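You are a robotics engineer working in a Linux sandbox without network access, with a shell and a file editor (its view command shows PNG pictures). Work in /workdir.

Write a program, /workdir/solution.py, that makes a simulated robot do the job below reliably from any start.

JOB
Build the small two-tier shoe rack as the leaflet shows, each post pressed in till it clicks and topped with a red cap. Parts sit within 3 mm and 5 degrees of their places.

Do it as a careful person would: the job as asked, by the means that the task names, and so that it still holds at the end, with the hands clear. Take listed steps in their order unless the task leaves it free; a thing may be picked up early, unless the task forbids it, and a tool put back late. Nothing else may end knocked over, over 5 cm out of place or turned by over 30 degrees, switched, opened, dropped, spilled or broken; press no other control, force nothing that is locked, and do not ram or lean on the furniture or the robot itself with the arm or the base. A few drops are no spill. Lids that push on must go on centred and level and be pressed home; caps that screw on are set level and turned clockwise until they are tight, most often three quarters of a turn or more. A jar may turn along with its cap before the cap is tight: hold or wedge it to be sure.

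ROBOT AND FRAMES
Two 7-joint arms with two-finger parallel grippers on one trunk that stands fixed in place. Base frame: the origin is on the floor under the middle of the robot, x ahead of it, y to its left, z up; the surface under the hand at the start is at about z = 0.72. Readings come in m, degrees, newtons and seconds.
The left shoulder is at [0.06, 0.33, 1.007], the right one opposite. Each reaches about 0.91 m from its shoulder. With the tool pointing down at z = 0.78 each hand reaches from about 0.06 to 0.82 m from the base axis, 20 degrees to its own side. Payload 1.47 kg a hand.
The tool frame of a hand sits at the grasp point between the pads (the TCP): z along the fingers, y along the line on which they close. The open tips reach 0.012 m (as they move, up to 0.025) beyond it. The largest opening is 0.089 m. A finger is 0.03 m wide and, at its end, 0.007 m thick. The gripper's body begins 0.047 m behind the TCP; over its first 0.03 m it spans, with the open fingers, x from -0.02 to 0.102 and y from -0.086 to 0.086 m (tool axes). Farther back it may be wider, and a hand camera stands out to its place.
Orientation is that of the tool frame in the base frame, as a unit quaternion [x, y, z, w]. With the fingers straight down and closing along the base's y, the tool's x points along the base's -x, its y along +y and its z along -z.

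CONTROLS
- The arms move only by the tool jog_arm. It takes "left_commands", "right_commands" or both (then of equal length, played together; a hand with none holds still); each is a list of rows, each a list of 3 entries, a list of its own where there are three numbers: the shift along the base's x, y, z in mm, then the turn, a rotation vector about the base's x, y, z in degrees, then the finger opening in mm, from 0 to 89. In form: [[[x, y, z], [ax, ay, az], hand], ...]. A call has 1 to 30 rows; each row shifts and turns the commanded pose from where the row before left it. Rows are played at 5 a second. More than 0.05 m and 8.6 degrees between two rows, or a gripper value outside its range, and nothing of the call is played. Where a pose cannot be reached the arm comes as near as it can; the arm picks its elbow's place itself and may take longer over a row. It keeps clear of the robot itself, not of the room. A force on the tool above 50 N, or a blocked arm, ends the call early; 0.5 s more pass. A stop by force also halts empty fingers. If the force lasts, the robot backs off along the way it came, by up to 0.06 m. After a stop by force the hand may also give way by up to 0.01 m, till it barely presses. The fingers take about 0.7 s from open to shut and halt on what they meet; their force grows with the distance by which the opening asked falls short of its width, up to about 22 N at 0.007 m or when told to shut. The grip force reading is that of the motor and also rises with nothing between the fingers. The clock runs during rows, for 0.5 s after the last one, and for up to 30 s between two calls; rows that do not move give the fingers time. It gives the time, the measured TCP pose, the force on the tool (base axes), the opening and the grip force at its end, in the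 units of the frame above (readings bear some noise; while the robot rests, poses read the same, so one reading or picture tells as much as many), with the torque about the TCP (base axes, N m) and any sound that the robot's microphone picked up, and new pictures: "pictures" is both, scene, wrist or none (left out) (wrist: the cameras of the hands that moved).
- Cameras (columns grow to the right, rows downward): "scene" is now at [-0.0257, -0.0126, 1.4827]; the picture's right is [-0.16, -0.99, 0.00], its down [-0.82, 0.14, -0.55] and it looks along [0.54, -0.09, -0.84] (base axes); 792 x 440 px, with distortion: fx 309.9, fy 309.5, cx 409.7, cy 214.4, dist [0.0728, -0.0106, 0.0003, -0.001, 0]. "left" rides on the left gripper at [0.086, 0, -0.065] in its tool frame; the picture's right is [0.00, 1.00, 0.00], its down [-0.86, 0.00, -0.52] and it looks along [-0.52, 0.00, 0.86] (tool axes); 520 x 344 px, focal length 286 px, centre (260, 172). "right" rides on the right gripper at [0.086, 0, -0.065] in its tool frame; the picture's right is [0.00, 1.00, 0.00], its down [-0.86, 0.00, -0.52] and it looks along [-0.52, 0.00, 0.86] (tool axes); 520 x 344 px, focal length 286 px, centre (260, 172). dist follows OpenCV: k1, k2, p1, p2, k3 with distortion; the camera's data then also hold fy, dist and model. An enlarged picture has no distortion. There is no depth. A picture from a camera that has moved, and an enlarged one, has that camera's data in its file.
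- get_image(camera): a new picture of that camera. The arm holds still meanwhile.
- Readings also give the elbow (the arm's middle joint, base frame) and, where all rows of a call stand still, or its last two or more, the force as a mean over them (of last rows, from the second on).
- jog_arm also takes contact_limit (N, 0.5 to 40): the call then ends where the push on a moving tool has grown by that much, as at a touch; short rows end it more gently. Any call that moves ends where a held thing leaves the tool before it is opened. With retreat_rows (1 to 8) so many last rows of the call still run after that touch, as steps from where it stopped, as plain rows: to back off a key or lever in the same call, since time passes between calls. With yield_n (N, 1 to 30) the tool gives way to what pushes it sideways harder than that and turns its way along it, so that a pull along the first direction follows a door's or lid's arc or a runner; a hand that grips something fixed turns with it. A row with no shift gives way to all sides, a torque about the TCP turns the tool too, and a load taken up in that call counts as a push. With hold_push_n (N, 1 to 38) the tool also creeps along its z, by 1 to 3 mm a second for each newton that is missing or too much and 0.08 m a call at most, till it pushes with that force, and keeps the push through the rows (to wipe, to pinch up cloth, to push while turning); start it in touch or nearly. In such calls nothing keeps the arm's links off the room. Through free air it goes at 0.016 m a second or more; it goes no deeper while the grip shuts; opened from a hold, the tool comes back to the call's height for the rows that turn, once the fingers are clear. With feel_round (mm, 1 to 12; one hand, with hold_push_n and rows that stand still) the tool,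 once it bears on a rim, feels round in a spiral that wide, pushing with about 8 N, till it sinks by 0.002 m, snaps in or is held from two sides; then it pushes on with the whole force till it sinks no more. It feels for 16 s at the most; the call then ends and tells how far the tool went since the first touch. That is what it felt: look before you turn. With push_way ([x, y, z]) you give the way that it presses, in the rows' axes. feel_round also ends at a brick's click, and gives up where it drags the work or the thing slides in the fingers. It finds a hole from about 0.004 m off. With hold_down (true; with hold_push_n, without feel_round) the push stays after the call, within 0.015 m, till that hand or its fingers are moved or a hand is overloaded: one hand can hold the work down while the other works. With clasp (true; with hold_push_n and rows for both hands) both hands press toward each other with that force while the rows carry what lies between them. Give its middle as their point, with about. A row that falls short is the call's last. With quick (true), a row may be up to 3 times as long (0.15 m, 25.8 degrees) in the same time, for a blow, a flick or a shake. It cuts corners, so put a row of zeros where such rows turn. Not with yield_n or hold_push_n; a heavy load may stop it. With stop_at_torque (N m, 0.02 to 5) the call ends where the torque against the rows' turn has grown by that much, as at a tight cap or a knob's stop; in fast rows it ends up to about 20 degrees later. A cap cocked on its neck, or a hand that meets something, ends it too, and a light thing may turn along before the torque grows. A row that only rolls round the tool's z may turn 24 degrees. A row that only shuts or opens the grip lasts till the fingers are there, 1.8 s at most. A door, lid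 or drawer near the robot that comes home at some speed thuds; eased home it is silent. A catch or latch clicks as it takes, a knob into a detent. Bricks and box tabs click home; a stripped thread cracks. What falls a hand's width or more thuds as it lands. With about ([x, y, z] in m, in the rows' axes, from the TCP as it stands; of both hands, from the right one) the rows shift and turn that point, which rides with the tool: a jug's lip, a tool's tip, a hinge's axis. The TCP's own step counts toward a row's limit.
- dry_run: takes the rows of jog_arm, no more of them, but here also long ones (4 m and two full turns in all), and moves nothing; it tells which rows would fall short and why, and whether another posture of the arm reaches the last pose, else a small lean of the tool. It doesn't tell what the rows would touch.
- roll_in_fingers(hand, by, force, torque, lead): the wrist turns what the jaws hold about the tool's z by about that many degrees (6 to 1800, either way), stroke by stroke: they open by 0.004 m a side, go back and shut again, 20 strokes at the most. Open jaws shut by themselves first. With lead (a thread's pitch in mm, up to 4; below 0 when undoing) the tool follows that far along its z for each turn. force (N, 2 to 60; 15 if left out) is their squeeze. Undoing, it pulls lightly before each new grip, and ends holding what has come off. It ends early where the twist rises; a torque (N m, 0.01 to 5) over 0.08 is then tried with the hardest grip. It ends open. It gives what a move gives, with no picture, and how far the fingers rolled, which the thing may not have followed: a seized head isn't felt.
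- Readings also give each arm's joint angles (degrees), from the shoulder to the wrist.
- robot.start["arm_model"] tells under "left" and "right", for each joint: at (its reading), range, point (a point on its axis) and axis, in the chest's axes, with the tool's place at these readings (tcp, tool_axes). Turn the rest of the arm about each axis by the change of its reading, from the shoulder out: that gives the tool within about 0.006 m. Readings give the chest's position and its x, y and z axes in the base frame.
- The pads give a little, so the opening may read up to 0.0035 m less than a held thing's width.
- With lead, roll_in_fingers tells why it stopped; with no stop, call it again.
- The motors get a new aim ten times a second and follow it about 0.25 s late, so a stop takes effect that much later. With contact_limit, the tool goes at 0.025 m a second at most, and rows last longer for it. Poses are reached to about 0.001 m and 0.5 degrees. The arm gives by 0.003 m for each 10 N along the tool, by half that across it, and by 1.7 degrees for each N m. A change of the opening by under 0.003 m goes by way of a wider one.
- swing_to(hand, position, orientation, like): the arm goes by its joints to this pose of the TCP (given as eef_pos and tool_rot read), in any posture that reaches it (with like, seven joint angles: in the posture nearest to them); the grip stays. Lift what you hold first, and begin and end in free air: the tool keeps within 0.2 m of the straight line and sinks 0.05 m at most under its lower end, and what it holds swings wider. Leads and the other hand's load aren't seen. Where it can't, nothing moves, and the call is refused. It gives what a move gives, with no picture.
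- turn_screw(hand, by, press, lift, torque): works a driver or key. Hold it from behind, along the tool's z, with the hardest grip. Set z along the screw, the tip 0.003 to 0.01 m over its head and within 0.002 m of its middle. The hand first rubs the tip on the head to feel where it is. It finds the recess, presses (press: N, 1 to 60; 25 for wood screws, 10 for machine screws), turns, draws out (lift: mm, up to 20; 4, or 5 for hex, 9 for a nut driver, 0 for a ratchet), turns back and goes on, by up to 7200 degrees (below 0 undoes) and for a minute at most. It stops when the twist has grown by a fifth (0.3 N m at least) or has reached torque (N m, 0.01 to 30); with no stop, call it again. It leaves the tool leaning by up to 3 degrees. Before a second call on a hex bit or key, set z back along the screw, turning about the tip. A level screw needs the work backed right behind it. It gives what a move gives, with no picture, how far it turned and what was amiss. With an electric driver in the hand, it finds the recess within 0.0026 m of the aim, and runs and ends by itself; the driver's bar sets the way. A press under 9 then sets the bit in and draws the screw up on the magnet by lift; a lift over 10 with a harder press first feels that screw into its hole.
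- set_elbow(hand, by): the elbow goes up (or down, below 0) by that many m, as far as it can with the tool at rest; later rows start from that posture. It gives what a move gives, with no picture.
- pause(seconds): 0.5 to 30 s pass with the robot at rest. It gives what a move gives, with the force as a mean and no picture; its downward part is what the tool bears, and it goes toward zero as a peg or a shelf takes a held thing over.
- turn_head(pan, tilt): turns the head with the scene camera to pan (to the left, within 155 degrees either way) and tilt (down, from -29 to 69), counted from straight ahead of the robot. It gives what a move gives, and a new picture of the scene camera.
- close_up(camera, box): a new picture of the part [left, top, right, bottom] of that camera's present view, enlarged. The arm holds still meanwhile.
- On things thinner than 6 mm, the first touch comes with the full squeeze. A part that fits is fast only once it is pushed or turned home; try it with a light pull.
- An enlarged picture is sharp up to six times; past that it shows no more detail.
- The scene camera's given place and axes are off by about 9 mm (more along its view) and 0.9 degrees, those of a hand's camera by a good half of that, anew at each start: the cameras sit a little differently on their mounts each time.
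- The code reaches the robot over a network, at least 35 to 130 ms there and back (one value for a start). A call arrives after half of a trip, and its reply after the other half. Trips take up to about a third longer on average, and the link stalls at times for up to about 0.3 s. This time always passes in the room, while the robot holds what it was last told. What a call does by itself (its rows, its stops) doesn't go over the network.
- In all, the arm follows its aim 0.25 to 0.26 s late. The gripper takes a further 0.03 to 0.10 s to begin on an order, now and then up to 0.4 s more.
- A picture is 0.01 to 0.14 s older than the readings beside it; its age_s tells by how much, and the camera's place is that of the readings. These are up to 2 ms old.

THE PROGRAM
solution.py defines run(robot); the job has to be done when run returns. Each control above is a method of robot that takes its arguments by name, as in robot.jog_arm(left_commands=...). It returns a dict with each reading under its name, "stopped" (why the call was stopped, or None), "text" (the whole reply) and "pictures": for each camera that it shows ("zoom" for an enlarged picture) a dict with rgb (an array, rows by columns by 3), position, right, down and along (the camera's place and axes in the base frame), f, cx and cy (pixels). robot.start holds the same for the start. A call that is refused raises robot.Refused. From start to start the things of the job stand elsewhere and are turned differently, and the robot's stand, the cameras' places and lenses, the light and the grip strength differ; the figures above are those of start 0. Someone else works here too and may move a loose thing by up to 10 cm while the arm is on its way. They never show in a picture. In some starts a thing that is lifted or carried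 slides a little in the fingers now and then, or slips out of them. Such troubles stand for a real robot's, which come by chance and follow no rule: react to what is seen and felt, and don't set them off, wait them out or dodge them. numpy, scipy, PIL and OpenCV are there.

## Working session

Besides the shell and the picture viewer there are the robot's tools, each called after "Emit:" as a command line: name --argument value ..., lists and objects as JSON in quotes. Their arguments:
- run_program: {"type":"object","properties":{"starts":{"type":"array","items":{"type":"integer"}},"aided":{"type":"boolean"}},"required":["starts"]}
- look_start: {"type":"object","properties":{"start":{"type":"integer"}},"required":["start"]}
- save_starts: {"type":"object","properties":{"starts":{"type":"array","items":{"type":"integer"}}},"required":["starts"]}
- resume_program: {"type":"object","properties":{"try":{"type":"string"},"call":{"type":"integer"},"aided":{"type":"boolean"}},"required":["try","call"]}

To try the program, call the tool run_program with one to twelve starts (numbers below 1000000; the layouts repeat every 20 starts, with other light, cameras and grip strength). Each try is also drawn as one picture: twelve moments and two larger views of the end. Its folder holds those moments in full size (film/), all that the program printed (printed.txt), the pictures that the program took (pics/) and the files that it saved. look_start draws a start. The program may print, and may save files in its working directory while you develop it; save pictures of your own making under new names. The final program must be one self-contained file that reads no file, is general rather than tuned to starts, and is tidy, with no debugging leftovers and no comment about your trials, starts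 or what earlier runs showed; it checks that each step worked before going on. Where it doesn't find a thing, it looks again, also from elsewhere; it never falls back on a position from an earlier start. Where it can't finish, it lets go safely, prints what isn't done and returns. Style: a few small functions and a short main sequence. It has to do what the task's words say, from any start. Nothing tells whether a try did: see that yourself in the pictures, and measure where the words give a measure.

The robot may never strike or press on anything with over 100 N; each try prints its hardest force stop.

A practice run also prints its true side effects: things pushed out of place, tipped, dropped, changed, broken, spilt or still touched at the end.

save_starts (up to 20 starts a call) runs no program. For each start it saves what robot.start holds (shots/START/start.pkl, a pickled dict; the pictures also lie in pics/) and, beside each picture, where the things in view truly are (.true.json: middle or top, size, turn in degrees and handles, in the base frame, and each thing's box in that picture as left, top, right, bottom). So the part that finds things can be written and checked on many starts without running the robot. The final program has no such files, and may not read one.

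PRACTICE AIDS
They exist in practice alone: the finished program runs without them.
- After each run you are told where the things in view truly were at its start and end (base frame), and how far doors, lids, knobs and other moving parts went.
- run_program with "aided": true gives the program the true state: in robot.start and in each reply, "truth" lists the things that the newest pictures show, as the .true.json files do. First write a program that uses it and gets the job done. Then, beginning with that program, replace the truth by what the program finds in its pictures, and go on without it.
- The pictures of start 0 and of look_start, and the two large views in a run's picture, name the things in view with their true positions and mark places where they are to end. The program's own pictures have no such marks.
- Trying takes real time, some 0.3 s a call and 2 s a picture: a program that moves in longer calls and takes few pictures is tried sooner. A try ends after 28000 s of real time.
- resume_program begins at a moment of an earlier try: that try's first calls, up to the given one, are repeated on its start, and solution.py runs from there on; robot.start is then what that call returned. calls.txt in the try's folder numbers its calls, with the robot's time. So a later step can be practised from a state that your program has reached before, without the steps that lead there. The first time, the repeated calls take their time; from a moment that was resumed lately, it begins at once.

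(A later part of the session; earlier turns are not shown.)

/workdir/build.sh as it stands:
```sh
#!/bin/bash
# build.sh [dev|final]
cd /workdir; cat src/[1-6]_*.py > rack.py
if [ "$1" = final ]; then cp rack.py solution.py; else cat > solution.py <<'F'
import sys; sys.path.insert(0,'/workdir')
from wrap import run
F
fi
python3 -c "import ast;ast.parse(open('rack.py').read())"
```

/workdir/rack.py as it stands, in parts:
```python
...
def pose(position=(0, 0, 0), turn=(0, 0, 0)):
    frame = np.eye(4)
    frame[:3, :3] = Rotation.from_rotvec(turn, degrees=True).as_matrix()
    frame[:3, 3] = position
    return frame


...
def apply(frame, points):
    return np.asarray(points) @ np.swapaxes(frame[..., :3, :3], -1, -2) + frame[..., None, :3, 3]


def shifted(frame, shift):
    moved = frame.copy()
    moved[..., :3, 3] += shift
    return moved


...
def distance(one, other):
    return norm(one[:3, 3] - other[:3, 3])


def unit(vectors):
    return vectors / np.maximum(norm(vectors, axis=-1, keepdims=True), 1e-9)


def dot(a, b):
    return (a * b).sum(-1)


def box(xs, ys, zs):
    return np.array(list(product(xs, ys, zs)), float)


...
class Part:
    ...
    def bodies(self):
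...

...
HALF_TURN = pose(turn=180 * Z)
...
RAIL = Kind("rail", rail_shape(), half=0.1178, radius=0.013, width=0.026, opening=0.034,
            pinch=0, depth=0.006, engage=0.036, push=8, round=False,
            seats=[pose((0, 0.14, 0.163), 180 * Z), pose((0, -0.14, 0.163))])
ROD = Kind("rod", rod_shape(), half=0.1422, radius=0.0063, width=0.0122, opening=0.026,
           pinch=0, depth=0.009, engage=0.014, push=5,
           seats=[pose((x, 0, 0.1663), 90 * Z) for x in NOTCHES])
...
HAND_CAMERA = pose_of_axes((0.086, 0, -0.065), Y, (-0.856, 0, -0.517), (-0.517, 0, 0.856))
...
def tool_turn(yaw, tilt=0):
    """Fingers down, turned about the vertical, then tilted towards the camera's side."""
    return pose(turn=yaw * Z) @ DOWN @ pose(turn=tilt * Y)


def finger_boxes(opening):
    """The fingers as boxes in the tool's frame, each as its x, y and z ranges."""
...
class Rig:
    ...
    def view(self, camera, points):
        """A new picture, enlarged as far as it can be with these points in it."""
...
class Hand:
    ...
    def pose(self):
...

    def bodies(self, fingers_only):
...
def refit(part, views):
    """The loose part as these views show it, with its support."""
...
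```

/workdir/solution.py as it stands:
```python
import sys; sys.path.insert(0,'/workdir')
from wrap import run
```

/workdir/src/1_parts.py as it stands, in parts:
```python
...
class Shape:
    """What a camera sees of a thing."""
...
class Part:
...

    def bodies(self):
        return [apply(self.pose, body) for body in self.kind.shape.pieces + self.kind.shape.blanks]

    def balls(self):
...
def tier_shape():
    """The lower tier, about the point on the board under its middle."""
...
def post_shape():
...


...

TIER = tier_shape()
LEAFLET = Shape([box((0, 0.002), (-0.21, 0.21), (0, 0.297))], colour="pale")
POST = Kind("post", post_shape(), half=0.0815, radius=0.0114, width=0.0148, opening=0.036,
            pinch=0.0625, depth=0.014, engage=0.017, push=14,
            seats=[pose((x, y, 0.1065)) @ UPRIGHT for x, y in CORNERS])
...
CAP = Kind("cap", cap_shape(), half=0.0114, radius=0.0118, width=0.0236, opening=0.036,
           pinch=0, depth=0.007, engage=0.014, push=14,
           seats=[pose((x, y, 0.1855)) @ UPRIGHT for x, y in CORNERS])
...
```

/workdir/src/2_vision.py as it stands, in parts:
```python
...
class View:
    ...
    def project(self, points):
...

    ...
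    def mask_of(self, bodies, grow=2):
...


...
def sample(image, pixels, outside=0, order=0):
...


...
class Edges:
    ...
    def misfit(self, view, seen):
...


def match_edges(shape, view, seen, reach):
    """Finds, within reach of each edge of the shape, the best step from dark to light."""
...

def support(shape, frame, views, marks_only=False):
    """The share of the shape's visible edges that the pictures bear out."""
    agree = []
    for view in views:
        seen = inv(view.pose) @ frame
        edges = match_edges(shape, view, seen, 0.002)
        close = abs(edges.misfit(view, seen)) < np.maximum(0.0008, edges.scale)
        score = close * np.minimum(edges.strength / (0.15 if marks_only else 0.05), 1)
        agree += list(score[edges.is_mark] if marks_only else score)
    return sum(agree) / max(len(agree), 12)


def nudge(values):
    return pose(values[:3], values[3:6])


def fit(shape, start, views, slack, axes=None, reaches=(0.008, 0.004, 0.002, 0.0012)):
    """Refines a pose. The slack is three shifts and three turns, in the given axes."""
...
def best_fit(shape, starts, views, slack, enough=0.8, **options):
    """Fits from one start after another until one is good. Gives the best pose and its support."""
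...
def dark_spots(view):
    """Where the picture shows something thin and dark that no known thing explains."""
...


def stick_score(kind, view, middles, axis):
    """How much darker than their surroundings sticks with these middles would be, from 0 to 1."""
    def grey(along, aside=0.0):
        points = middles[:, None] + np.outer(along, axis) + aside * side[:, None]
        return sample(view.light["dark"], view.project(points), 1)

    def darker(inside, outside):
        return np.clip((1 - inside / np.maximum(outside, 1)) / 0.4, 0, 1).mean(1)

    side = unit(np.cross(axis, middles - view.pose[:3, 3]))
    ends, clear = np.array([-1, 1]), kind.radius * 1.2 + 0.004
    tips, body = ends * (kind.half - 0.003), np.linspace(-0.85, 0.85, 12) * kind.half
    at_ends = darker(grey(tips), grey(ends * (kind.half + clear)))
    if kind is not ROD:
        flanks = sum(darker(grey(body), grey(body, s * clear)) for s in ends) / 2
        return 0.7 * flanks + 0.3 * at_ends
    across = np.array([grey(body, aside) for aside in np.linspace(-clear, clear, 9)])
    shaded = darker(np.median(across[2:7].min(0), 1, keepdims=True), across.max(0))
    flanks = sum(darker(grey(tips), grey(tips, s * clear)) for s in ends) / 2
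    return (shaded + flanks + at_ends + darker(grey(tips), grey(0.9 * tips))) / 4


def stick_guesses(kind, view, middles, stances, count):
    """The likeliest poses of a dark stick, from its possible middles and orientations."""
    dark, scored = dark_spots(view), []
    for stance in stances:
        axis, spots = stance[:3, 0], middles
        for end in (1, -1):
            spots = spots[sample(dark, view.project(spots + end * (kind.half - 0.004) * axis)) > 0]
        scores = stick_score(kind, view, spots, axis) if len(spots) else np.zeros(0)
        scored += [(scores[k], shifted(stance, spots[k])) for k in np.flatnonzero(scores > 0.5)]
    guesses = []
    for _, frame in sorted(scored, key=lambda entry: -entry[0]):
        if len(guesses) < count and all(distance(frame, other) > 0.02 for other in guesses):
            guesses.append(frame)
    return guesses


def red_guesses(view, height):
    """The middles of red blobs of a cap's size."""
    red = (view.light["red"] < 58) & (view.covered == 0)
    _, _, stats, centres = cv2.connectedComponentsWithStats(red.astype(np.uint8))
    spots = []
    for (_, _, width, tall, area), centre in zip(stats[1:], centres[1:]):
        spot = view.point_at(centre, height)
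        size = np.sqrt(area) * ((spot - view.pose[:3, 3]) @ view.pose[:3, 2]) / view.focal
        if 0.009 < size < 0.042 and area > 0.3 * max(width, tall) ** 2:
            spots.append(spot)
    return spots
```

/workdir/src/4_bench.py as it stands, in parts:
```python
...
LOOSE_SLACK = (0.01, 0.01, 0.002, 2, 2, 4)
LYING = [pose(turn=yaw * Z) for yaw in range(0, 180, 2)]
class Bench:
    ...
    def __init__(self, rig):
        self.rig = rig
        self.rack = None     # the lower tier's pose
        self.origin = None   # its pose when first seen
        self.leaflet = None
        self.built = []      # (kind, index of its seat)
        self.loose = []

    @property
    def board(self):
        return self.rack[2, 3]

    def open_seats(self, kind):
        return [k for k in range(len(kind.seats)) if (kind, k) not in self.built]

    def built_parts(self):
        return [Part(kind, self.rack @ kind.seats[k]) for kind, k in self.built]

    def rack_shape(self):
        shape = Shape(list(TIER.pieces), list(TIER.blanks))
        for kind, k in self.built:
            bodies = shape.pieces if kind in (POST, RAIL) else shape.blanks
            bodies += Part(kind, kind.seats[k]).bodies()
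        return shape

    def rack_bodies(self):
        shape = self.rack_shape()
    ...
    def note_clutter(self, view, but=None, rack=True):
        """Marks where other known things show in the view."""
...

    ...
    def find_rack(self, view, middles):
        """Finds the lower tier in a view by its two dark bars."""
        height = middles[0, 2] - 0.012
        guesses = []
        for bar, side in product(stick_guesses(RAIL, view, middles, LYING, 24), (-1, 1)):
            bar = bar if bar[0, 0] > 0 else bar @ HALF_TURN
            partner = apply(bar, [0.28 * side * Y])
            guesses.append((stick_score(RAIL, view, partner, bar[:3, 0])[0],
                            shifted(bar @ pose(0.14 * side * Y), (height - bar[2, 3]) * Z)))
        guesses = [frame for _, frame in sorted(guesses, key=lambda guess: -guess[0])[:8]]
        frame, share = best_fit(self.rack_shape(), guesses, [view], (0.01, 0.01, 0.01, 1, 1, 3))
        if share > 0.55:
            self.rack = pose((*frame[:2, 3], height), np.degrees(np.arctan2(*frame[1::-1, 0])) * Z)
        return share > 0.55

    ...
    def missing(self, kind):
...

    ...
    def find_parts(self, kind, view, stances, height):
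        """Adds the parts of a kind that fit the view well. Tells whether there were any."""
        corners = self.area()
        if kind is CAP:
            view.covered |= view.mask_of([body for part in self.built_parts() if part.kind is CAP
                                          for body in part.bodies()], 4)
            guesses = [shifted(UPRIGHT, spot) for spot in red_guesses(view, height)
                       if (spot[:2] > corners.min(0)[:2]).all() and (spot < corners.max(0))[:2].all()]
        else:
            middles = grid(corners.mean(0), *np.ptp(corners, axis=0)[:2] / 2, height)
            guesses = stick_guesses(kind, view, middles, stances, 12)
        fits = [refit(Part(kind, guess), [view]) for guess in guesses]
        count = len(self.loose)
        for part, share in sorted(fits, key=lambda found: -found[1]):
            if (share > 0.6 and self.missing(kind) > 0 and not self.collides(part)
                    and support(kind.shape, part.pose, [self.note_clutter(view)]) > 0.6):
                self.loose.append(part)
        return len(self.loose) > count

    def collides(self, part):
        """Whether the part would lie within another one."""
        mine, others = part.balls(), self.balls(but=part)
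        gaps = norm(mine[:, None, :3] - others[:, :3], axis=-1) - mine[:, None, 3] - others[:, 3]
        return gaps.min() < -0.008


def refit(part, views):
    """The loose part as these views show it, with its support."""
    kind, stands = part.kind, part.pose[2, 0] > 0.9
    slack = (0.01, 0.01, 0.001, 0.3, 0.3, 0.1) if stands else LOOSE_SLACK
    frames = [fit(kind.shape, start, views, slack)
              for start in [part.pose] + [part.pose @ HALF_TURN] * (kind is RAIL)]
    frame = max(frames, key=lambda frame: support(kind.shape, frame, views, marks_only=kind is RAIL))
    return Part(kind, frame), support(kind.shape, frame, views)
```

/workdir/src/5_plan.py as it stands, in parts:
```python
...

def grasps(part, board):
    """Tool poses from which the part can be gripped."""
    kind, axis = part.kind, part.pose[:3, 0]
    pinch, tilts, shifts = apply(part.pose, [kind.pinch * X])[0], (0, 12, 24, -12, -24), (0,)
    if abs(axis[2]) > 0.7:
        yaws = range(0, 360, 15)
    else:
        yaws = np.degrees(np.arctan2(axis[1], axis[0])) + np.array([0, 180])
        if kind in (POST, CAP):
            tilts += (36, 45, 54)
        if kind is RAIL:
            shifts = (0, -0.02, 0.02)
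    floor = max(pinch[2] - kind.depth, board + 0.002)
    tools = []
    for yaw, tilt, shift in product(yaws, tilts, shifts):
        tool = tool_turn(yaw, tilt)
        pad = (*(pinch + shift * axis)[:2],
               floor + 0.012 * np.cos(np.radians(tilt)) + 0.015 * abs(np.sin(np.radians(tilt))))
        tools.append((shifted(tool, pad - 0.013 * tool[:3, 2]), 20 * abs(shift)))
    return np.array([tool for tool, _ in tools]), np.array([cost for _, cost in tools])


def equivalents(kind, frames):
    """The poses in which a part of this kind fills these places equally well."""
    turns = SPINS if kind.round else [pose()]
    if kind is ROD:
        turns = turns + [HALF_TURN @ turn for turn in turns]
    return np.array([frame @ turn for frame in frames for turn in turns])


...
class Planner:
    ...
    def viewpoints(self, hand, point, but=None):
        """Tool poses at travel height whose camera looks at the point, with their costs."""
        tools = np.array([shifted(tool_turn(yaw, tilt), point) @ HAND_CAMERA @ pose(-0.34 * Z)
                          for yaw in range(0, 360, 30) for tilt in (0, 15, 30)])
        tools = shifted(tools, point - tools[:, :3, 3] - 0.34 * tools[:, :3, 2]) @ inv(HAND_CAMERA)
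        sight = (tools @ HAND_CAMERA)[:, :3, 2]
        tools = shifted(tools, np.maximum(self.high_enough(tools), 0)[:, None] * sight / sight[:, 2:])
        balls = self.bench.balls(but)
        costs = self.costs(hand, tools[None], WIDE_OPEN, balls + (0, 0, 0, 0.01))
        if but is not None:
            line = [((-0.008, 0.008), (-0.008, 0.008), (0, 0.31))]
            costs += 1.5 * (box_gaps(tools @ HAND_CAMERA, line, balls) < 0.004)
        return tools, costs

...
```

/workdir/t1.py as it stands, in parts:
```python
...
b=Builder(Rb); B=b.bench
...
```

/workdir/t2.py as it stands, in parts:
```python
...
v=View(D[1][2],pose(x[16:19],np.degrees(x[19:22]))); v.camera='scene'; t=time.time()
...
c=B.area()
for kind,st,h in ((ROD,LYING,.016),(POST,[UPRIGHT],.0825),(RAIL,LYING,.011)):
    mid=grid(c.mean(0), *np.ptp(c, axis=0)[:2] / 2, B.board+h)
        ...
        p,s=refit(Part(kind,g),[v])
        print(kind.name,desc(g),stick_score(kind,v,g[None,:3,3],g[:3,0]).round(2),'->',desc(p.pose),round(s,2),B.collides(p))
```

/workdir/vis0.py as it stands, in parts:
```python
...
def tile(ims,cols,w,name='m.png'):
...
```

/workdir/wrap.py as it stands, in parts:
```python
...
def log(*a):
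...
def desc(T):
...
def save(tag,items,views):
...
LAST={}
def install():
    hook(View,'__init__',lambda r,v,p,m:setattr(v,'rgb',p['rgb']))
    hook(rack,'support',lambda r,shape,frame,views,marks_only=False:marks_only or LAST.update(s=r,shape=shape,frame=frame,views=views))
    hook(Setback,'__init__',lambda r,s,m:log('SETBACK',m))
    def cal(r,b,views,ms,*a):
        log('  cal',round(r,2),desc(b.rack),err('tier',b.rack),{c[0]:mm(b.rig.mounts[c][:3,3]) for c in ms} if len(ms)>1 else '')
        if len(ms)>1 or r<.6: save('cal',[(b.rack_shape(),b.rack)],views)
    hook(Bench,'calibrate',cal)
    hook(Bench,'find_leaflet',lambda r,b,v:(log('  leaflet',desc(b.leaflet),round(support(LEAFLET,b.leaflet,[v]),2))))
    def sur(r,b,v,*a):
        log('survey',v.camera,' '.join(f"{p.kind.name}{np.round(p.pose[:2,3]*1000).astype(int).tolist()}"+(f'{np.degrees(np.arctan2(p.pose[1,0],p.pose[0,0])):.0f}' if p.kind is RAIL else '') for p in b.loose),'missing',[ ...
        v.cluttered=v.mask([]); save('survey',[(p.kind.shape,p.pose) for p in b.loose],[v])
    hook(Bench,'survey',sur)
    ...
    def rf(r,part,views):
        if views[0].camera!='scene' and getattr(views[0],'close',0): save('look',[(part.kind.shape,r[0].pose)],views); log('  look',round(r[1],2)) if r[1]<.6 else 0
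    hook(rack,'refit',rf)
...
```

```bash
cd /workdir && python3 - <<'E'
import re
p='src/2_vision.py'; s=open(p).read()
a=s.index('def stick_score'); b=s.index('def red_guesses')
s=s[:a]+'''def edge_maps(view, count=16):
    """For each of a few directions, where the picture turns lighter that way, from 0 to 1."""
    grey = view.light["dark"]
    down, right = np.gradient(np.log(grey + 15))
    steep, angle = np.hypot(down, right), np.arctan2(down, right)
    spread = np.ones((2 * round(0.003 * view.focal / (view.pose[2, 3] - 0.65)) + 1,) * 2, np.uint8)
    return np.array([cv2.dilate(np.minimum(steep / 0.05, 1) * (np.cos(angle - way) > 0.94), spread)
                     for way in np.arange(count) * 2 * np.pi / count])


def stick_scores(kind, view, maps, middles, stance):
    """How well the picture's edges outline sticks with these middles, from 0 to 1."""
    def edge(points, tangent, outward):
        pixels = view.project(points)
        normal = (view.project(points + 1e-3 * tangent[:, None]) - pixels)[..., ::-1] * (1, -1)
        normal *= np.sign(dot(normal, view.project(points + 1e-3 * outward[:, None]) - pixels))[..., None]
        way = np.round(np.arctan2(normal[..., 1], normal[..., 0]) / 2 / np.pi * len(maps)) % len(maps)
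        return ndimage.map_coordinates(maps, [way, pixels[..., 1], pixels[..., 0]], order=0)

    def rim(outward):
        return (middles + outward * (outward @ corners.T).max(1, keepdims=True))[:, None]

    corners = np.vstack(Part(kind, shifted(stance, -stance[:3, 3])).bodies())
    axis, sight = np.tile(stance[:3, 0], (len(middles), 1)), middles - view.pose[:3, 3]
    side = unit(np.cross(axis, sight))
    tip, along = unit(np.cross(sight, side)), np.outer(np.linspace(-0.8, 0.8, 12), kind.half * axis[0])
    score = 0
    for sign in (1, -1):
        flank = edge(rim(sign * side) + along, axis, sign * side)
        if kind is ROD:
            flank = np.maximum(flank, edge(rim(sign * side) + along, axis, -sign * side))
        score += 0.4 * flank.mean(1) + 0.1 * edge(rim(sign * tip), side, sign * tip)[:, 0]
    return score


def stick_guesses(kind, view, middles, stances, count):
    """The likeliest poses of a stick with dark ends, from its possible middles and orientations."""
    dark, maps, scored = dark_spots(view), edge_maps(view), []
    for stance in stances:
        spots = middles
        for end in (1, -1):
            tips = spots + end * (kind.half - 0.004) * stance[:3, 0]
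            spots = spots[sample(dark, view.project(tips)) > 0]
        scores = stick_scores(kind, view, maps, spots, stance) if len(spots) else np.zeros(0)
        least = 0.8 if kind is ROD else 0.55
        scored += [(scores[k], shifted(stance, spots[k])) for k in np.flatnonzero(scores > least)]
    guesses = []
    for _, frame in sorted(scored, key=lambda entry: -entry[0]):
        if len(guesses) < count and all(distance(frame, other) > 0.02 for other in guesses):
            guesses.append(frame)
    return guesses


'''+s[b:]
open(p,'w').write(s)
p='src/4_bench.py'; s=open(p).read()
a=s.index('        guesses = []\n        for bar, side'); b=s.index('        frame, share = best_fit(self.rack_shape(), guesses')
s=s[:a]+'''        bars = [bar if bar[0, 0] > 0 else bar @ HALF_TURN
                for bar in stick_guesses(RAIL, view, middles, LYING, 8)]
        guesses = [shifted(bar @ pose(0.14 * side * Y), (height - bar[2, 3]) * Z)
                   for bar in bars for side in (-1, 1)]
'''+s[b:]
open(p,'w').write(s)
E
./build.sh dev; sed -i 's/stick_score(kind,v,g\[None,:3,3\],g\[:3,0\])/stick_scores(kind,v,edge_maps(v),g[None,:3,3],g)/' t2.py; time python3 t2.py
```

```text
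  0     0   leaflet [631.9, -68.3, 719.1] az-5.0 el-30.6 1.0
rod [422.3, 332.6, 747.0] az0.0 el0.0 [0.95] -> [425.8, 330.6, 746.6] az0.6 el-1.4 0.93 False
rod [680.3, -573.4, 747.0] az14.0 el0.0 [0.93] -> [680.6, -570.2, 747.2] az15.8 el3.0 0.54 False
rod [422.3, 284.6, 747.0] az0.0 el0.0 [0.92] -> [426.3, 281.7, 746.6] az0.5 el-1.3 0.95 False
rod [590.3, -123.4, 747.0] az88.0 el0.0 [0.9] -> [588.7, -121.0, 747.4] az89.6 el-1.3 0.15 False
rod [422.3, 236.6, 747.0] az0.0 el0.0 [0.9] -> [426.8, 232.6, 746.5] az0.4 el-1.1 0.88 False
rod [659.3, -576.4, 747.0] az10.0 el0.0 [0.89] -> [657.3, -575.2, 746.8] az9.6 el-0.6 0.33 False
rod [593.3, -189.4, 747.0] az90.0 el0.0 [0.89] -> [587.1, -181.6, 746.6] az90.2 el1.0 0.33 False
rod [593.3, -168.4, 747.0] az90.0 el0.0 [0.89] -> [588.9, -168.5, 746.9] az90.2 el-0.1 0.26 False
rod [392.3, 272.6, 747.0] az0.0 el0.0 [0.88] -> [390.7, 271.9, 747.2] az-0.1 el1.9 0.35 False
rod [395.3, -354.4, 747.0] az0.0 el0.0 [0.88] -> [397.4, -353.1, 747.5] az0.7 el4.3 0.53 False
rod [389.3, 323.6, 747.0] az0.0 el0.0 [0.88] -> [389.1, 322.2, 747.0] az0.4 el0.5 0.45 False
rod [461.3, -354.4, 747.0] az8.0 el0.0 [0.88] -> [462.0, -349.2, 747.5] az9.2 el3.6 0.36 False
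rod [446.3, -459.4, 747.0] az176.0 el0.0 [0.87] -> [451.5, -467.4, 747.4] az174.9 el0.5 0.62 False
rod [389.3, 236.6, 747.0] az0.0 el0.0 [0.84] -> [384.5, 233.8, 746.3] az1.1 el-4.7 0.49 False
post [548.3, -375.4, 813.5] az0.0 el90.0 [1.] -> [541.6, -372.4, 813.2] az69.1 el89.4 0.87 False
post [479.3, -378.4, 813.5] az0.0 el90.0 [0.97] -> [471.9, -372.6, 813.3] az61.0 el89.3 0.85 False
post [407.3, -375.4, 813.5] az0.0 el90.0 [0.96] -> [402.7, -373.1, 813.2] az67.5 el89.3 0.86 False
post [329.3, -366.4, 813.5] az0.0 el90.0 [0.92] -> [326.4, -366.0, 813.4] az40.1 el89.6 0.57 False
post [392.3, -360.4, 813.5] az0.0 el90.0 [0.89] -> [391.7, -363.1, 813.4] az42.9 el89.7 0.61 False
post [461.3, -363.4, 813.5] az0.0 el90.0 [0.88] -> [459.9, -363.3, 813.6] az32.7 el89.6 0.58 False
post [500.3, -345.4, 813.5] az0.0 el90.0 [0.86] -> [495.7, -342.0, 813.3] az-166.2 el89.9 0.42 False
post [527.3, -363.4, 813.5] az0.0 el90.0 [0.85] -> [528.9, -364.0, 813.4] az55.0 el89.6 0.56 False
post [341.3, -384.4, 813.5] az0.0 el90.0 [0.79] -> [341.0, -382.0, 813.6] az8.9 el89.8 0.51 False
post [443.3, -351.4, 813.5] az0.0 el90.0 [0.78] -> [446.0, -352.9, 813.5] az-85.7 el89.9 0.41 False
post [446.3, -411.4, 813.5] az0.0 el90.0 [0.63] -> [443.6, -411.2, 813.5] az54.9 el89.9 0.33 False
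post [482.3, -333.4, 813.5] az0.0 el90.0 [0.56] -> [484.9, -334.7, 813.5] az163.3 el90.0 0.29 False
post [428.3, -336.4, 813.5] az0.0 el90.0 [0.55] -> [431.5, -342.1, 813.5] az172.2 el90.0 0.39 False
rail [497.3, -333.4, 742.0] az2.0 el0.0 [1.] -> [503.2, -331.2, 741.1] az2.0 el-0.7 0.73 False
rail [518.3, -333.4, 742.0] az2.0 el0.0 [0.9] -> [516.3, -330.9, 741.2] az179.4 el6.2 0.69 False
rail [461.3, -39.4, 742.0] az88.0 el0.0 [0.9] -> [461.3, -39.4, 742.0] az88.0 el0.0 0.0 False
rail [506.3, -39.4, 742.0] az88.0 el0.0 [0.9] -> [531.5, -42.5, 742.7] az90.3 el-0.4 0.48 True
rail [416.3, -39.4, 742.0] az90.0 el0.0 [0.9] -> [416.1, -34.8, 742.0] az90.4 el-0.0 0.05 False
rail [584.3, -399.4, 742.0] az146.0 el0.0 [0.87] -> [587.3, -401.1, 741.9] az-34.4 el-2.0 0.37 False
rail [395.3, -468.4, 742.0] az174.0 el0.0 [0.86] -> [393.5, -470.8, 741.4] az174.9 el0.3 0.55 False
rail [203.3, -150.4, 742.0] az92.0 el0.0 [0.82] -> [203.0, -151.8, 742.6] az90.5 el-0.1 0.48 False
rail [431.3, -375.4, 742.0] az0.0 el0.0 [0.81] -> [434.9, -370.5, 742.3] az-179.2 el-1.2 0.64 False
rail [605.3, -21.4, 742.0] az88.0 el0.0 [0.8] -> [605.4, -21.4, 742.0] az90.3 el-0.5 0.83 False
rail [446.3, -336.4, 742.0] az8.0 el0.0 [0.8] -> [447.9, -333.3, 742.0] az-176.4 el-2.4 0.49 False
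rail [470.3, -438.4, 742.0] az136.0 el0.0 [0.79] -> [472.1, -438.7, 742.2] az-44.3 el1.7 0.22 False
rail [563.3, -387.4, 742.0] az146.0 el0.0 [0.79] -> [563.7, -385.1, 742.1] az-34.7 el2.6 0.36 False
rail [425.3, -336.4, 742.0] az8.0 el0.0 [0.78] -> [419.8, -337.1, 741.7] az2.8 el-2.6 0.4 False
real	0m10.591s
user	0m13.612s
sys	0m0.532s
```

```bash
cd /workdir && python3 - <<'E'
p='src/2_vision.py'; s=open(p).read()
a=s.index('def edge_maps'); b=s.index('def stick_guesses')
s=s[:a]+'''def edge_maps(view, count=16):
    """For each of a few directions, how steeply the picture turns lighter that way near by."""
    down, right = np.gradient(np.log(view.light["dark"] + 15))
    steep, angle = np.hypot(down, right), np.arctan2(down, right)
    spread = np.ones((2 * round(0.0025 * view.focal / (view.pose[2, 3] - 0.65)) + 1,) * 2, np.uint8)
    return np.array([cv2.dilate(steep * (np.cos(angle - way) > 0.94), spread)
                     for way in np.arange(count) * 2 * np.pi / count])


def stick_scores(kind, view, maps, middles, stance):
    """How well the picture's edges outline sticks with these middles, from 0 to 1."""
    def edge(points, tangent, outward, clear=0.15):
        pixels = view.project(points)
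        step, out = (view.project(points + 1e-3 * way[:, None]) - pixels for way in (tangent, outward))
        normal = step[..., ::-1] * (1, -1)
        normal *= np.sign(dot(normal, out))[..., None]
        way = np.round(np.arctan2(normal[..., 1], normal[..., 0]) / 2 / np.pi * len(maps)) % len(maps)
        steep = ndimage.map_coordinates(maps, [way, pixels[..., 1], pixels[..., 0]], order=0)
        return np.minimum(steep / clear, 1).mean(1)

    def rim(outward):
        return (middles + outward * (outward @ corners.T).max(1, keepdims=True))[:, None]

    corners = np.vstack(Part(kind, shifted(stance, -stance[:3, 3])).bodies())
    axis, sight = np.tile(stance[:3, 0], (len(middles), 1)), middles - view.pose[:3, 3]
    side = unit(np.cross(axis, sight))
    tip, along = unit(np.cross(sight, side)), np.outer(np.linspace(-0.8, 0.8, 12), kind.half * axis[0])
    score = 0
    for sign in (1, -1):
        flank, out, end = rim(sign * side) + along, sign * side, edge(rim(sign * tip), side, sign * tip)
        if kind is ROD:
            score += 0.25 * np.maximum(edge(flank, axis, out, 0.07), edge(flank, axis, -out, 0.07))
            inner = rim(sign * tip) - 0.01 * sign * tip[:, None]
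            score += 0.125 * (end + edge(inner, side, -sign * tip))
        else:
            score += 0.4 * edge(flank, axis, out) + 0.1 * end
    return score


'''+s[b:]
s=s.replace("least = 0.8 if kind is ROD else 0.55","least = 0.55")
s=s.replace('''def red_guesses''','''def darkness(part, view):
    """The share of a part's outline that the picture fills with dark plastic."""
    inside = view.mask_of(part.bodies(), 0) > 0
    return (dark_spots(view)[inside] > 0).sum() / max(inside.sum(), 1)


def red_guesses''')
open(p,'w').write(s)
E
./build.sh dev; sed -i 's/B.collides(p))/B.collides(p),round(darkness(p,v),2))/' t2.py; time python3 t2.py
```

```text
  0     0   leaflet [632.0, -68.3, 719.1] az-5.0 el-30.6 1.0
rod [422.2, 332.6, 747.0] az0.0 el0.0 [0.89] -> [425.9, 330.6, 746.6] az0.6 el-1.4 0.93 False 0.5
rod [422.2, 284.6, 747.0] az0.0 el0.0 [0.88] -> [426.3, 281.7, 746.6] az0.5 el-1.3 0.95 False 0.46
rod [422.2, 236.6, 747.0] az0.0 el0.0 [0.86] -> [426.8, 232.6, 746.5] az0.4 el-1.1 0.88 False 0.38
rod [470.2, -354.4, 747.0] az8.0 el0.0 [0.78] -> [474.9, -354.4, 746.9] az7.0 el-2.2 0.38 False 0.69
rod [449.2, -459.4, 747.0] az178.0 el0.0 [0.74] -> [452.3, -457.8, 747.0] az178.9 el0.6 0.54 False 0.81
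rod [557.2, -387.4, 747.0] az148.0 el0.0 [0.74] -> [559.4, -391.0, 747.1] az148.6 el1.0 0.42 False 0.89
rod [689.2, -588.4, 747.0] az10.0 el0.0 [0.73] -> [690.1, -592.0, 747.0] az8.6 el-1.2 0.58 False 0.39
rod [344.2, 272.6, 747.0] az0.0 el0.0 [0.72] -> [347.7, 271.5, 746.6] az0.7 el-2.4 0.36 False 0.4
rod [590.2, -171.4, 747.0] az88.0 el0.0 [0.7] -> [592.7, -169.4, 747.5] az84.0 el0.7 0.43 False 0.37
rod [587.2, -465.4, 747.0] az116.0 el0.0 [0.69] -> [587.9, -463.7, 747.1] az115.7 el0.3 0.58 False 0.51
rod [680.2, -567.4, 747.0] az14.0 el0.0 [0.68] -> [679.3, -565.9, 747.4] az14.0 el2.9 0.53 False 0.51
rod [428.2, -453.4, 747.0] az144.0 el0.0 [0.68] -> [423.9, -455.7, 747.0] az144.3 el-0.4 0.51 False 0.67
rod [509.2, -378.4, 747.0] az160.0 el0.0 [0.68] -> [512.3, -382.3, 747.0] az159.3 el1.8 0.49 False 0.69
rod [419.2, 305.6, 747.0] az12.0 el0.0 [0.67] -> [425.0, 306.2, 746.9] az10.2 el-0.1 0.88 False 0.33
post [479.2, -378.4, 813.5] az0.0 el90.0 [1.] -> [472.0, -372.7, 813.2] az64.5 el89.3 0.85 False 0.95
post [548.2, -375.4, 813.5] az0.0 el90.0 [0.98] -> [541.6, -372.4, 813.2] az69.4 el89.4 0.89 False 0.93
post [392.2, -363.4, 813.5] az0.0 el90.0 [0.94] -> [391.8, -363.2, 813.4] az49.4 el89.6 0.62 False 0.9
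post [407.2, -378.4, 813.5] az0.0 el90.0 [0.93] -> [402.7, -373.1, 813.2] az67.4 el89.3 0.85 False 0.94
post [326.2, -363.4, 813.5] az0.0 el90.0 [0.88] -> [323.1, -362.5, 813.4] az33.1 el89.6 0.62 False 0.94
post [461.2, -363.4, 813.5] az0.0 el90.0 [0.85] -> [460.0, -363.4, 813.6] az34.5 el89.7 0.58 False 0.89
post [527.2, -363.4, 813.5] az0.0 el90.0 [0.84] -> [529.0, -364.0, 813.4] az55.9 el89.6 0.55 False 0.88
post [338.2, -381.4, 813.5] az0.0 el90.0 [0.76] -> [337.3, -378.1, 813.5] az53.5 el89.6 0.57 False 0.98
post [500.2, -345.4, 813.5] az0.0 el90.0 [0.75] -> [495.7, -342.0, 813.3] az-167.0 el89.9 0.42 False 0.86
post [443.2, -351.4, 813.5] az0.0 el90.0 [0.71] -> [445.3, -352.5, 813.5] az-139.4 el89.9 0.46 False 0.88
post [446.2, -411.4, 813.5] az0.0 el90.0 [0.63] -> [443.9, -411.3, 813.5] az56.1 el89.9 0.32 False 0.7
rail [500.2, -333.4, 742.0] az4.0 el0.0 [0.97] -> [503.3, -331.2, 741.1] az2.1 el-0.6 0.73 False 0.99
rail [416.2, -39.4, 742.0] az90.0 el0.0 [0.9] -> [416.0, -34.8, 742.0] az90.5 el-0.0 0.05 False 0.3
rail [464.2, -21.4, 742.0] az90.0 el0.0 [0.89] -> [463.3, -24.1, 742.0] az89.7 el0.0 0.08 False 0.27
rail [503.2, -21.4, 742.0] az92.0 el0.0 [0.89] -> [502.9, -15.2, 742.0] az-87.8 el-0.0 0.04 True 0.29
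rail [395.2, -468.4, 742.0] az174.0 el0.0 [0.84] -> [393.2, -470.8, 741.3] az174.7 el0.8 0.58 False 0.93
rail [581.2, -399.4, 742.0] az146.0 el0.0 [0.83] -> [586.4, -400.7, 742.0] az-34.4 el-1.7 0.35 False 0.81
rail [512.2, -39.4, 742.0] az90.0 el0.0 [0.82] -> [512.2, -32.8, 742.0] az-89.2 el-0.3 0.18 False 0.33
rail [446.2, -336.4, 742.0] az8.0 el0.0 [0.72] -> [447.8, -333.3, 742.0] az-176.5 el-2.4 0.5 False 0.75
rail [467.2, -435.4, 742.0] az136.0 el0.0 [0.71] -> [469.1, -436.3, 742.1] az136.6 el-0.7 0.24 False 0.68
rail [470.2, -477.4, 742.0] az174.0 el0.0 [0.71] -> [475.3, -477.3, 741.8] az-4.4 el0.6 0.49 False 0.71
rail [479.2, -381.4, 742.0] az146.0 el0.0 [0.69] -> [483.7, -386.9, 742.3] az144.4 el-1.8 0.34 False 0.75
rail [428.2, -375.4, 742.0] az0.0 el0.0 [0.69] -> [433.8, -370.7, 742.0] az179.9 el0.5 0.62 False 0.62
rail [497.2, -393.4, 742.0] az142.0 el0.0 [0.69] -> [499.1, -393.4, 741.9] az-37.2 el1.1 0.22 False 0.81
rail [563.2, -390.4, 742.0] az148.0 el0.0 [0.68] -> [563.7, -391.2, 742.1] az-32.1 el2.0 0.27 False 0.78
real	0m13.187s
user	0m17.115s
sys	0m0.717s
```

```bash
cd /workdir && cat > t3.py <<'E'
exec(open('t2.py').read().split('for kind')[0])
d=dark_spots(v); im=v.rgb[...,::-1].copy(); im[d>0]=(0,0,255); cv2.imwrite('m.png',cv2.resize(np.vstack([im[140:400]]),None,fx=1.7,fy=1.7,interpolation=cv2.INTER_NEAREST))
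g=pose((.4272,.1835,.747)); print(stick_scores(ROD,v,edge_maps(v),g[None,:3,3],g), refit(Part(ROD,g),[v])[1], v.project(apply(g,[.138*X,-.138*X])))
E
python3 t3.py
```

```text
  0     0   leaflet [632.0, -68.3, 719.1] az-5.0 el-30.6 1.0
[0.59889716] 0.902439 [[253.87430934 174.42065181]
 [229.52551883 348.8638463 ]]
```

View /workdir/m.png

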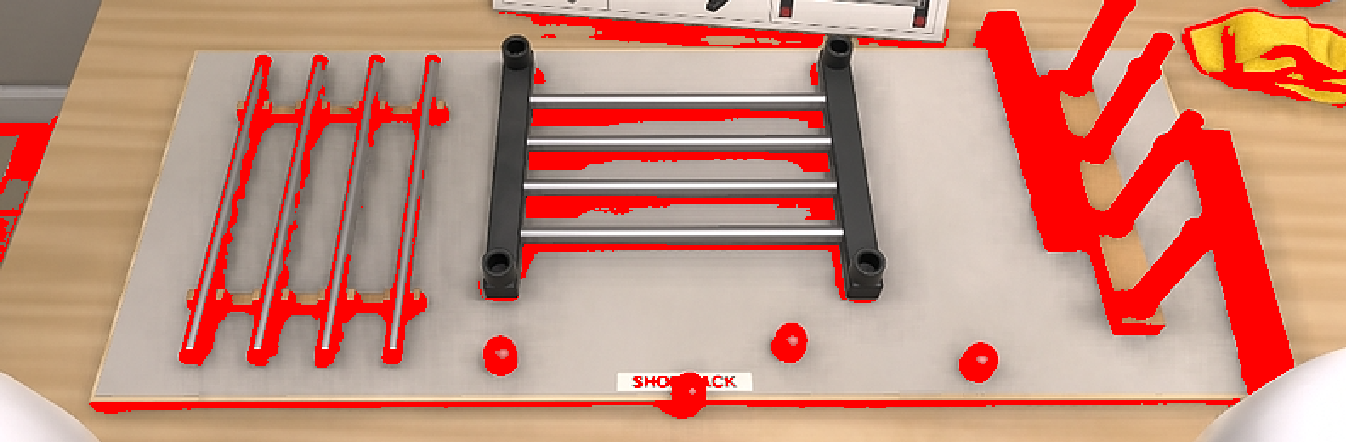

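```bash
cd /workdir && python3 - <<'E'
p='src/1_parts.py'; s=open(p).read()
s=s.replace('''    def bodies(self):
        return [apply(self.pose, body) for body in self.kind.shape.pieces + self.kind.shape.blanks]
''','''    @property
    def stands(self):
        return self.pose[2, 0] > 0.9

    @property
    def shape(self):
        return STANDING_POST if self.kind is POST and self.stands else self.kind.shape

    def bodies(self):
        return [apply(self.pose, body) for body in self.shape.pieces + self.shape.blanks]
''')
s=s.replace('''TIER = tier_shape()
''','''TIER = tier_shape()
STANDING_POST = Shape(post_shape().pieces[1:])  # its foot is down a hole
''')
open(p,'w').write(s)
p='src/2_vision.py'; s=open(p).read()
s=s.replace('''        least = 0.55
''','').replace("scores > least","scores > 0.5")
s=s.replace('''    for _, frame in sorted(scored, key=lambda entry: -entry[0]):
        if len(guesses) < count and all(distance(frame, other) > 0.02 for other in guesses):
            guesses.append(frame)
    return guesses
''','''    for _, frame in sorted(scored, key=lambda entry: -entry[0]):
        if all(distance(frame, other) > 0.02 for other in guesses):
            guesses.append(frame)
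        if len(guesses) == count:
            break
    return guesses
''')
s=s.replace('''def darkness(part, view):
    """The share of a part's outline that the picture fills with dark plastic."""
    inside = view.mask_of(part.bodies(), 0) > 0
    return (dark_spots(view)[inside] > 0).sum() / max(inside.sum(), 1)


''','''def is_plausible(part, share, view, dark):
    """Whether a part fitted in a search, with this support, is likely to be real."""
    if part.kind is ROD:
        flanks = stick_scores(ROD, view, edge_maps(view), part.pose[None, :3, 3], part.pose)[0]
        return share > 0.72 and flanks > 0.5
    if part.kind is CAP:
        return share > 0.6
    return share > 0.5 and dark[view.mask_of(part.bodies(), 0) > 0].mean() > 0.85


''')
open(p,'w').write(s)
p='src/4_bench.py'; s=open(p).read()
s=s.replace("stances, 12)","stances, 24)")
a=s.index('        count = len(self.loose)\n'); b=s.index('    def collides')
s=s[:a]+'''        count, dark = len(self.loose), dark_spots(view)
        for part, _ in sorted(fits, key=lambda found: -found[1])[:10]:
            share = support(part.shape, part.pose, [self.note_clutter(view)])
            if self.missing(kind) > 0 and not self.collides(part) and is_plausible(part, share, view, dark):
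                self.loose.append(part)
        return len(self.loose) > count

'''+s[b:]
a=s.index('def refit')
s=s[:a]+'''def refit(part, views):
    """The loose part as these views show it, with its support."""
    kind, shape = part.kind, part.shape
    slack = (0.01, 0.01, 0.001, 0.3, 0.3, 0.1) if part.stands else LOOSE_SLACK
    frames = [fit(shape, start, views, slack)
              for start in [part.pose] + [part.pose @ HALF_TURN] * (kind is RAIL)]
    frame = max(frames, key=lambda frame: support(shape, frame, views, marks_only=kind is RAIL))
    return Part(kind, frame), support(shape, frame, views)
'''
open(p,'w').write(s)
p='wrap.py'; s=open(p).read()
s=s.replace("[(p.kind.shape,p.pose) for p in b.loose]","[(p.shape,p.pose) for p in b.loose]").replace("save('look',[(part.kind.shape,r[0].pose)]","save('look',[(part.shape,r[0].pose)]")
open(p,'w').write(s)
E
./build.sh dev; time python3 t1.py 2>&1 | tail -40
```

```text
True [ 0.46256573 -0.03062834  0.731     ] 2.756976366043091
  0     0   leaflet [632.0, -68.3, 719.1] az-5.0 el-30.6 1.0
2.7703089714050293
  0     0 survey scene post[472, -373] post[542, -373] post[403, -373] post[333, -374] rail[503, -331]2 rail[203, 7]90 rod[426, 282] rod[426, 331] rod[427, 233] rod[427, 183] cap[305, -110] cap[293, 105] cap[290, -249] cap[266, -34] missing [0, 0, 0, 0]
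9.288695573806763
  0     0 CHOOSE post 0 right 0.45 [333.5, -373.9, 813.4] az53.1 el89.5 yaw165 tilt-0 
10.6
  0     0 CHOOSE post 1 right 0.24 [403.0, -373.3, 813.1] az78.1 el89.3 yaw180 tilt-0 
11.5
  0     0 CHOOSE post 2 right 0.26 [472.5, -373.0, 813.1] az77.2 el89.2 yaw180 tilt-0 
12.0
  0     0 CHOOSE post 3 right 0.22 [542.0, -372.7, 813.1] az80.8 el89.3 yaw180 tilt-0 
12.3
  0     0 CHOOSE rail 0 left 0.26 [202.9, 6.9, 741.4] az90.4 el0.4 yaw90 tilt-0 
12.5
  0     0 CHOOSE rail 1 right 0.27 [503.3, -331.2, 741.1] az2.1 el-0.6 yaw182 tilt-0 
12.6
  0     0 CHOOSE rod 0 left 0.28 [425.9, 330.6, 746.6] az0.6 el-1.4 yaw181 tilt-0 
12.8
  0     0 CHOOSE rod 1 left 0.37 [426.3, 281.7, 746.6] az0.5 el-1.3 yaw180 tilt-0 
13.1
  0     0 CHOOSE rod 2 left 0.36 [426.8, 232.6, 746.5] az0.4 el-1.1 yaw180 tilt-0 
13.3
  0     0 CHOOSE rod 3 left 4.30 [427.3, 183.5, 746.5] az0.3 el-1.0 yaw180 tilt-0 
14.7
  0     0 CHOOSE cap 0 left 0.66 [265.8, -33.7, 742.2] az146.5 el89.9 yaw120 tilt-0 
18.0
  0     0 CHOOSE cap 1 right 0.60 [290.3, -248.7, 742.2] az89.1 el90.0 yaw195 tilt-0 
20.7
  0     0 CHOOSE cap 2 right 1.25 [305.1, -110.0, 742.3] az98.8 el90.0 yaw285 tilt-12 
23.0
  0     0 CHOOSE cap 3 right 1.68 [293.5, 105.0, 742.2] az177.0 el90.0 yaw315 tilt-12 
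24.9
[array([0.2, 0.7, 1.5, 0.2, 0.6, 1. , 0.2, 0.5, 0.9, 0.2, 0.5, 0.9, 0.2,
       0.5, 0.8, 0.2, 0.5, 0.8, 0.2, 0.5, 0.9, 0.2, 0.5, 0.9, 0.2, 0.6,
       1. , 0.2, 0.7, 1.2, 0.3, 0.8, inf, 0.4, 0.8, inf]), array([0.2, 0.7, 1.1, 0.4, 0.9, 1.6, 0.3, 0.8, 1.3, 0.2, 0.6, 1. , 0.2,
       0.5, 1. , 0.2, 0.5, 0.9, 0.2, 0.5, 0.8, 0.2, 0.5, 0.8, 0.2, 0.5,
       0.8, 0.2, 0.5, 0.9, 0.1, 0.5, 0.9, 0.2, 0.6, 1. ])]
real	0m25.481s
user	0m27.618s
sys	0m0.299s
```

```bash
cd /workdir && python3 - <<'E'
p='src/2_vision.py'; s=open(p).read()
a=s.index('def support'); b=s.index('def nudge')
s=s[:a]+'''def support(shape, frame, views, among=None, clear=0.05):
    """The share of the shape's visible edges, or of those picked, that the pictures bear out."""
    agree = []
    for view in views:
        seen = inv(view.pose) @ frame
        edges = match_edges(shape, view, seen, 0.002)
        close = abs(edges.misfit(view, seen)) < np.maximum(0.0008, edges.scale)
        score = close * np.minimum(edges.strength / clear, 1)
        agree += list(score[among(edges)] if among else score)
    return sum(agree) / max(len(agree), 6 if among else 12)


'''+s[b:]
a=s.index('def is_plausible'); b=s.index('def red_guesses')
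s=s[:a]+'''def is_plausible(part, view):
    """Whether a part that a search has come up with is likely to be real."""
    kind, share = part.kind, support(part.shape, part.pose, [view])
    if kind is CAP:
        return share > 0.6
    if kind is ROD:
        flanks = stick_scores(ROD, view, edge_maps(view), part.pose[None, :3, 3], part.pose)[0]
        return share > 0.72 and flanks > 0.5
    inside = view.mask_of(part.bodies(), 0) > 0
    shown = inside & (view.covered == 0) & (view.cluttered == 0)
    ends = support(part.shape, part.pose, [view], lambda e: abs(e.points[:, 0]) > 0.75 * kind.half)
    return (share > 0.5 and ends > 0.5 and shown.sum() > 0.5 * inside.sum()
            and dark_spots(view)[shown].mean() > 0.85)


'''+s[b:]
open(p,'w').write(s)
p='src/4_bench.py'; s=open(p).read()
a=s.index('        count, dark = len(self.loose)'); b=s.index('        return len(self.loose) > count')
s=s[:a]+'''        count = len(self.loose)
        for part, _ in sorted(fits, key=lambda found: -found[1])[:12]:
            if (self.missing(kind) > 0 and not self.collides(part)
                    and is_plausible(part, self.note_clutter(view))):
                self.loose.append(part)
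'''+s[b:]
s=s.replace('''    frame = max(frames, key=lambda frame: support(shape, frame, views, marks_only=kind is RAIL))
''','''    frame = max(frames, key=lambda frame: support(shape, frame, views, lambda e: e.is_mark, 0.15))
''')
open(p,'w').write(s)
p='src/5_plan.py'; s=open(p).read()
a=s.index('def grasps'); b=s.index('def equivalents')
s=s[:a]+'''def grasps(part, board):
    """Tool poses from which the part can be gripped, each with a cost for being off its middle."""
    kind, axis = part.kind, part.pose[:3, 0]
    yaws, tilts, rolls, shifts = range(0, 360, 15), (0, 12, 24, -12, -24), (0,), (0,)
    if abs(axis[2]) < 0.7:
        yaws = np.degrees(np.arctan2(axis[1], axis[0])) + np.array([0, 180])
        tilts += (36, 45, 54) * (kind in (POST, CAP))
        rolls += (10, -10, 20, -20) * (kind is ROD)
        shifts += (0.02, -0.02) * (kind is RAIL)
    fingers = np.vstack([box(*ranges) for ranges in finger_boxes(kind.opening)[:2]])
    tools, costs = [], []
    for yaw, tilt, roll, shift in product(yaws, tilts, rolls, shifts):
        pinch = apply(part.pose, [(kind.pinch + shift) * X])[0]
        tool = shifted(tool_turn(yaw, tilt) @ pose(turn=roll * X), pinch) @ pose(-0.013 * Z)
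        tips = apply(tool, fingers * (1, 0, 1))[:, 2].min()
        lift = max(pinch[2] - kind.depth - tips, board + 0.002 - apply(tool, fingers)[:, 2].min())
        tools.append(shifted(tool, lift * (Z - tool[:3, 1] * tool[2, 1])))
        costs.append(20 * abs(shift))
    return np.array(tools), np.array(costs)


'''+s[b:]
s=s.replace('''        tools = np.array([shifted(tool_turn(yaw, tilt), point) @ HAND_CAMERA @ pose(-0.34 * Z)
                          for yaw in range(0, 360, 30) for tilt in (0, 15, 30)])
        tools = shifted(tools, point - tools[:, :3, 3] - 0.34 * tools[:, :3, 2]) @ inv(HAND_CAMERA)
        sight = (tools @ HAND_CAMERA)[:, :3, 2]
''','''        cameras = np.array([tool_turn(yaw, tilt) @ HAND_CAMERA
                            for yaw in range(0, 360, 30) for tilt in (0, 15, 30)])
        sight = cameras[:, :3, 2]
        tools = shifted(cameras, point - cameras[:, :3, 3] - 0.3 * sight) @ inv(HAND_CAMERA)
''')
open(p,'w').write(s)
p='wrap.py'; s=open(p).read()
s=s.replace("lambda r,shape,frame,views,marks_only=False:marks_only or LAST","lambda r,shape,frame,views,among=None,*a:among or LAST")
open(p,'w').write(s)
E
./build.sh dev; time python3 t1.py 2>&1 | tail -40 | grep -v '^[0-9]' | head -17
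```

```text
True [ 0.46256573 -0.03062834  0.731     ] 2.1086254119873047
  0     0   leaflet [632.0, -68.3, 719.1] az-5.0 el-30.6 1.0
  0     0 survey scene post[472, -373] post[542, -373] post[403, -373] post[333, -374] rail[381, -470]-7 rod[426, 282] rod[426, 331] rod[427, 233] rod[427, 183] cap[305, -110] cap[293, 105] cap[290, -249] cap[266, -34] missing [0, 1, 0, 0]
  0     0 CHOOSE post 0 right 0.45 [333.5, -373.9, 813.4] az53.1 el89.5 yaw165 tilt-0 
  0     0 CHOOSE post 1 right 0.24 [403.0, -373.3, 813.1] az78.1 el89.3 yaw180 tilt-0 
  0     0 CHOOSE post 2 right 0.26 [472.5, -373.0, 813.1] az77.2 el89.2 yaw180 tilt-0 
  0     0 CHOOSE post 3 right 0.22 [542.0, -372.7, 813.1] az80.8 el89.3 yaw180 tilt-0 
  0     0 CHOOSE rail 0 right 0.46 [381.5, -470.1, 740.8] az-7.0 el-3.5 yaw173 tilt-0 
  0     0 SETBACK no rail was found that can be taken
Traceback (most recent call last):
  File "/workdir/t1.py", line 14, in <module>
    p,stop=b.choose(k,s); B.loose.remove(p.part); B.built.append((k,s)); print(round(time.time()-t,1))
           ~~~~~~~~^^^^^
  File "/workdir/wrap.py", line 40, in g
    r=f(*a,**k)
  File "/workdir/rack.py", line 1270, in choose
    raise Setback(f"no {kind.name} was found that can be taken")
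real	0m13.455s
user	0m16.946s
sys	0m0.264s
```

```bash
cd /workdir && cat > t3.py <<'E'
exec(open('t2.py').read().split('for kind')[0])
for st in (.500,.506,.512):
  p,s=refit(Part(RAIL,pose((st,-.333,.742),3*Z)),[v]); print(desc(p.pose),s,support(p.shape, p.pose, [v], lambda e: abs(e.points[:, 0]) > 0.75 * RAIL.half))
im=cv2.resize(v.rgb[130:300,560:700,::-1],None,fx=5,fy=5,interpolation=cv2.INTER_CUBIC); im=(255*(im/255.)**.6).astype(np.uint8)
seen=inv(v.pose)@p.pose; e=match_edges(p.shape,v,seen,.002); ok=(abs(e.misfit(v,seen))<np.maximum(.0008,e.scale))&(e.strength>0)
for q,o in zip(v.pixels(apply(seen,e.points)),ok): cv2.circle(im,tuple(np.round((q+.5-(560,130))*5).astype(int)),2,(0,255,0) if o else (255,0,255),-1)
cv2.imwrite('m.png',im)
E
python3 t3.py
```

```text
  0     0   leaflet [632.0, -68.3, 719.1] az-5.0 el-30.6 1.0
[504.5, -331.3, 741.0] az1.3 el-2.2 0.76339287 0.69512194
[505.9, -331.1, 741.4] az-178.0 el0.7 0.7611336 0.8915663
[506.0, -331.1, 741.3] az-178.0 el0.7 0.7611336 0.8915663
```

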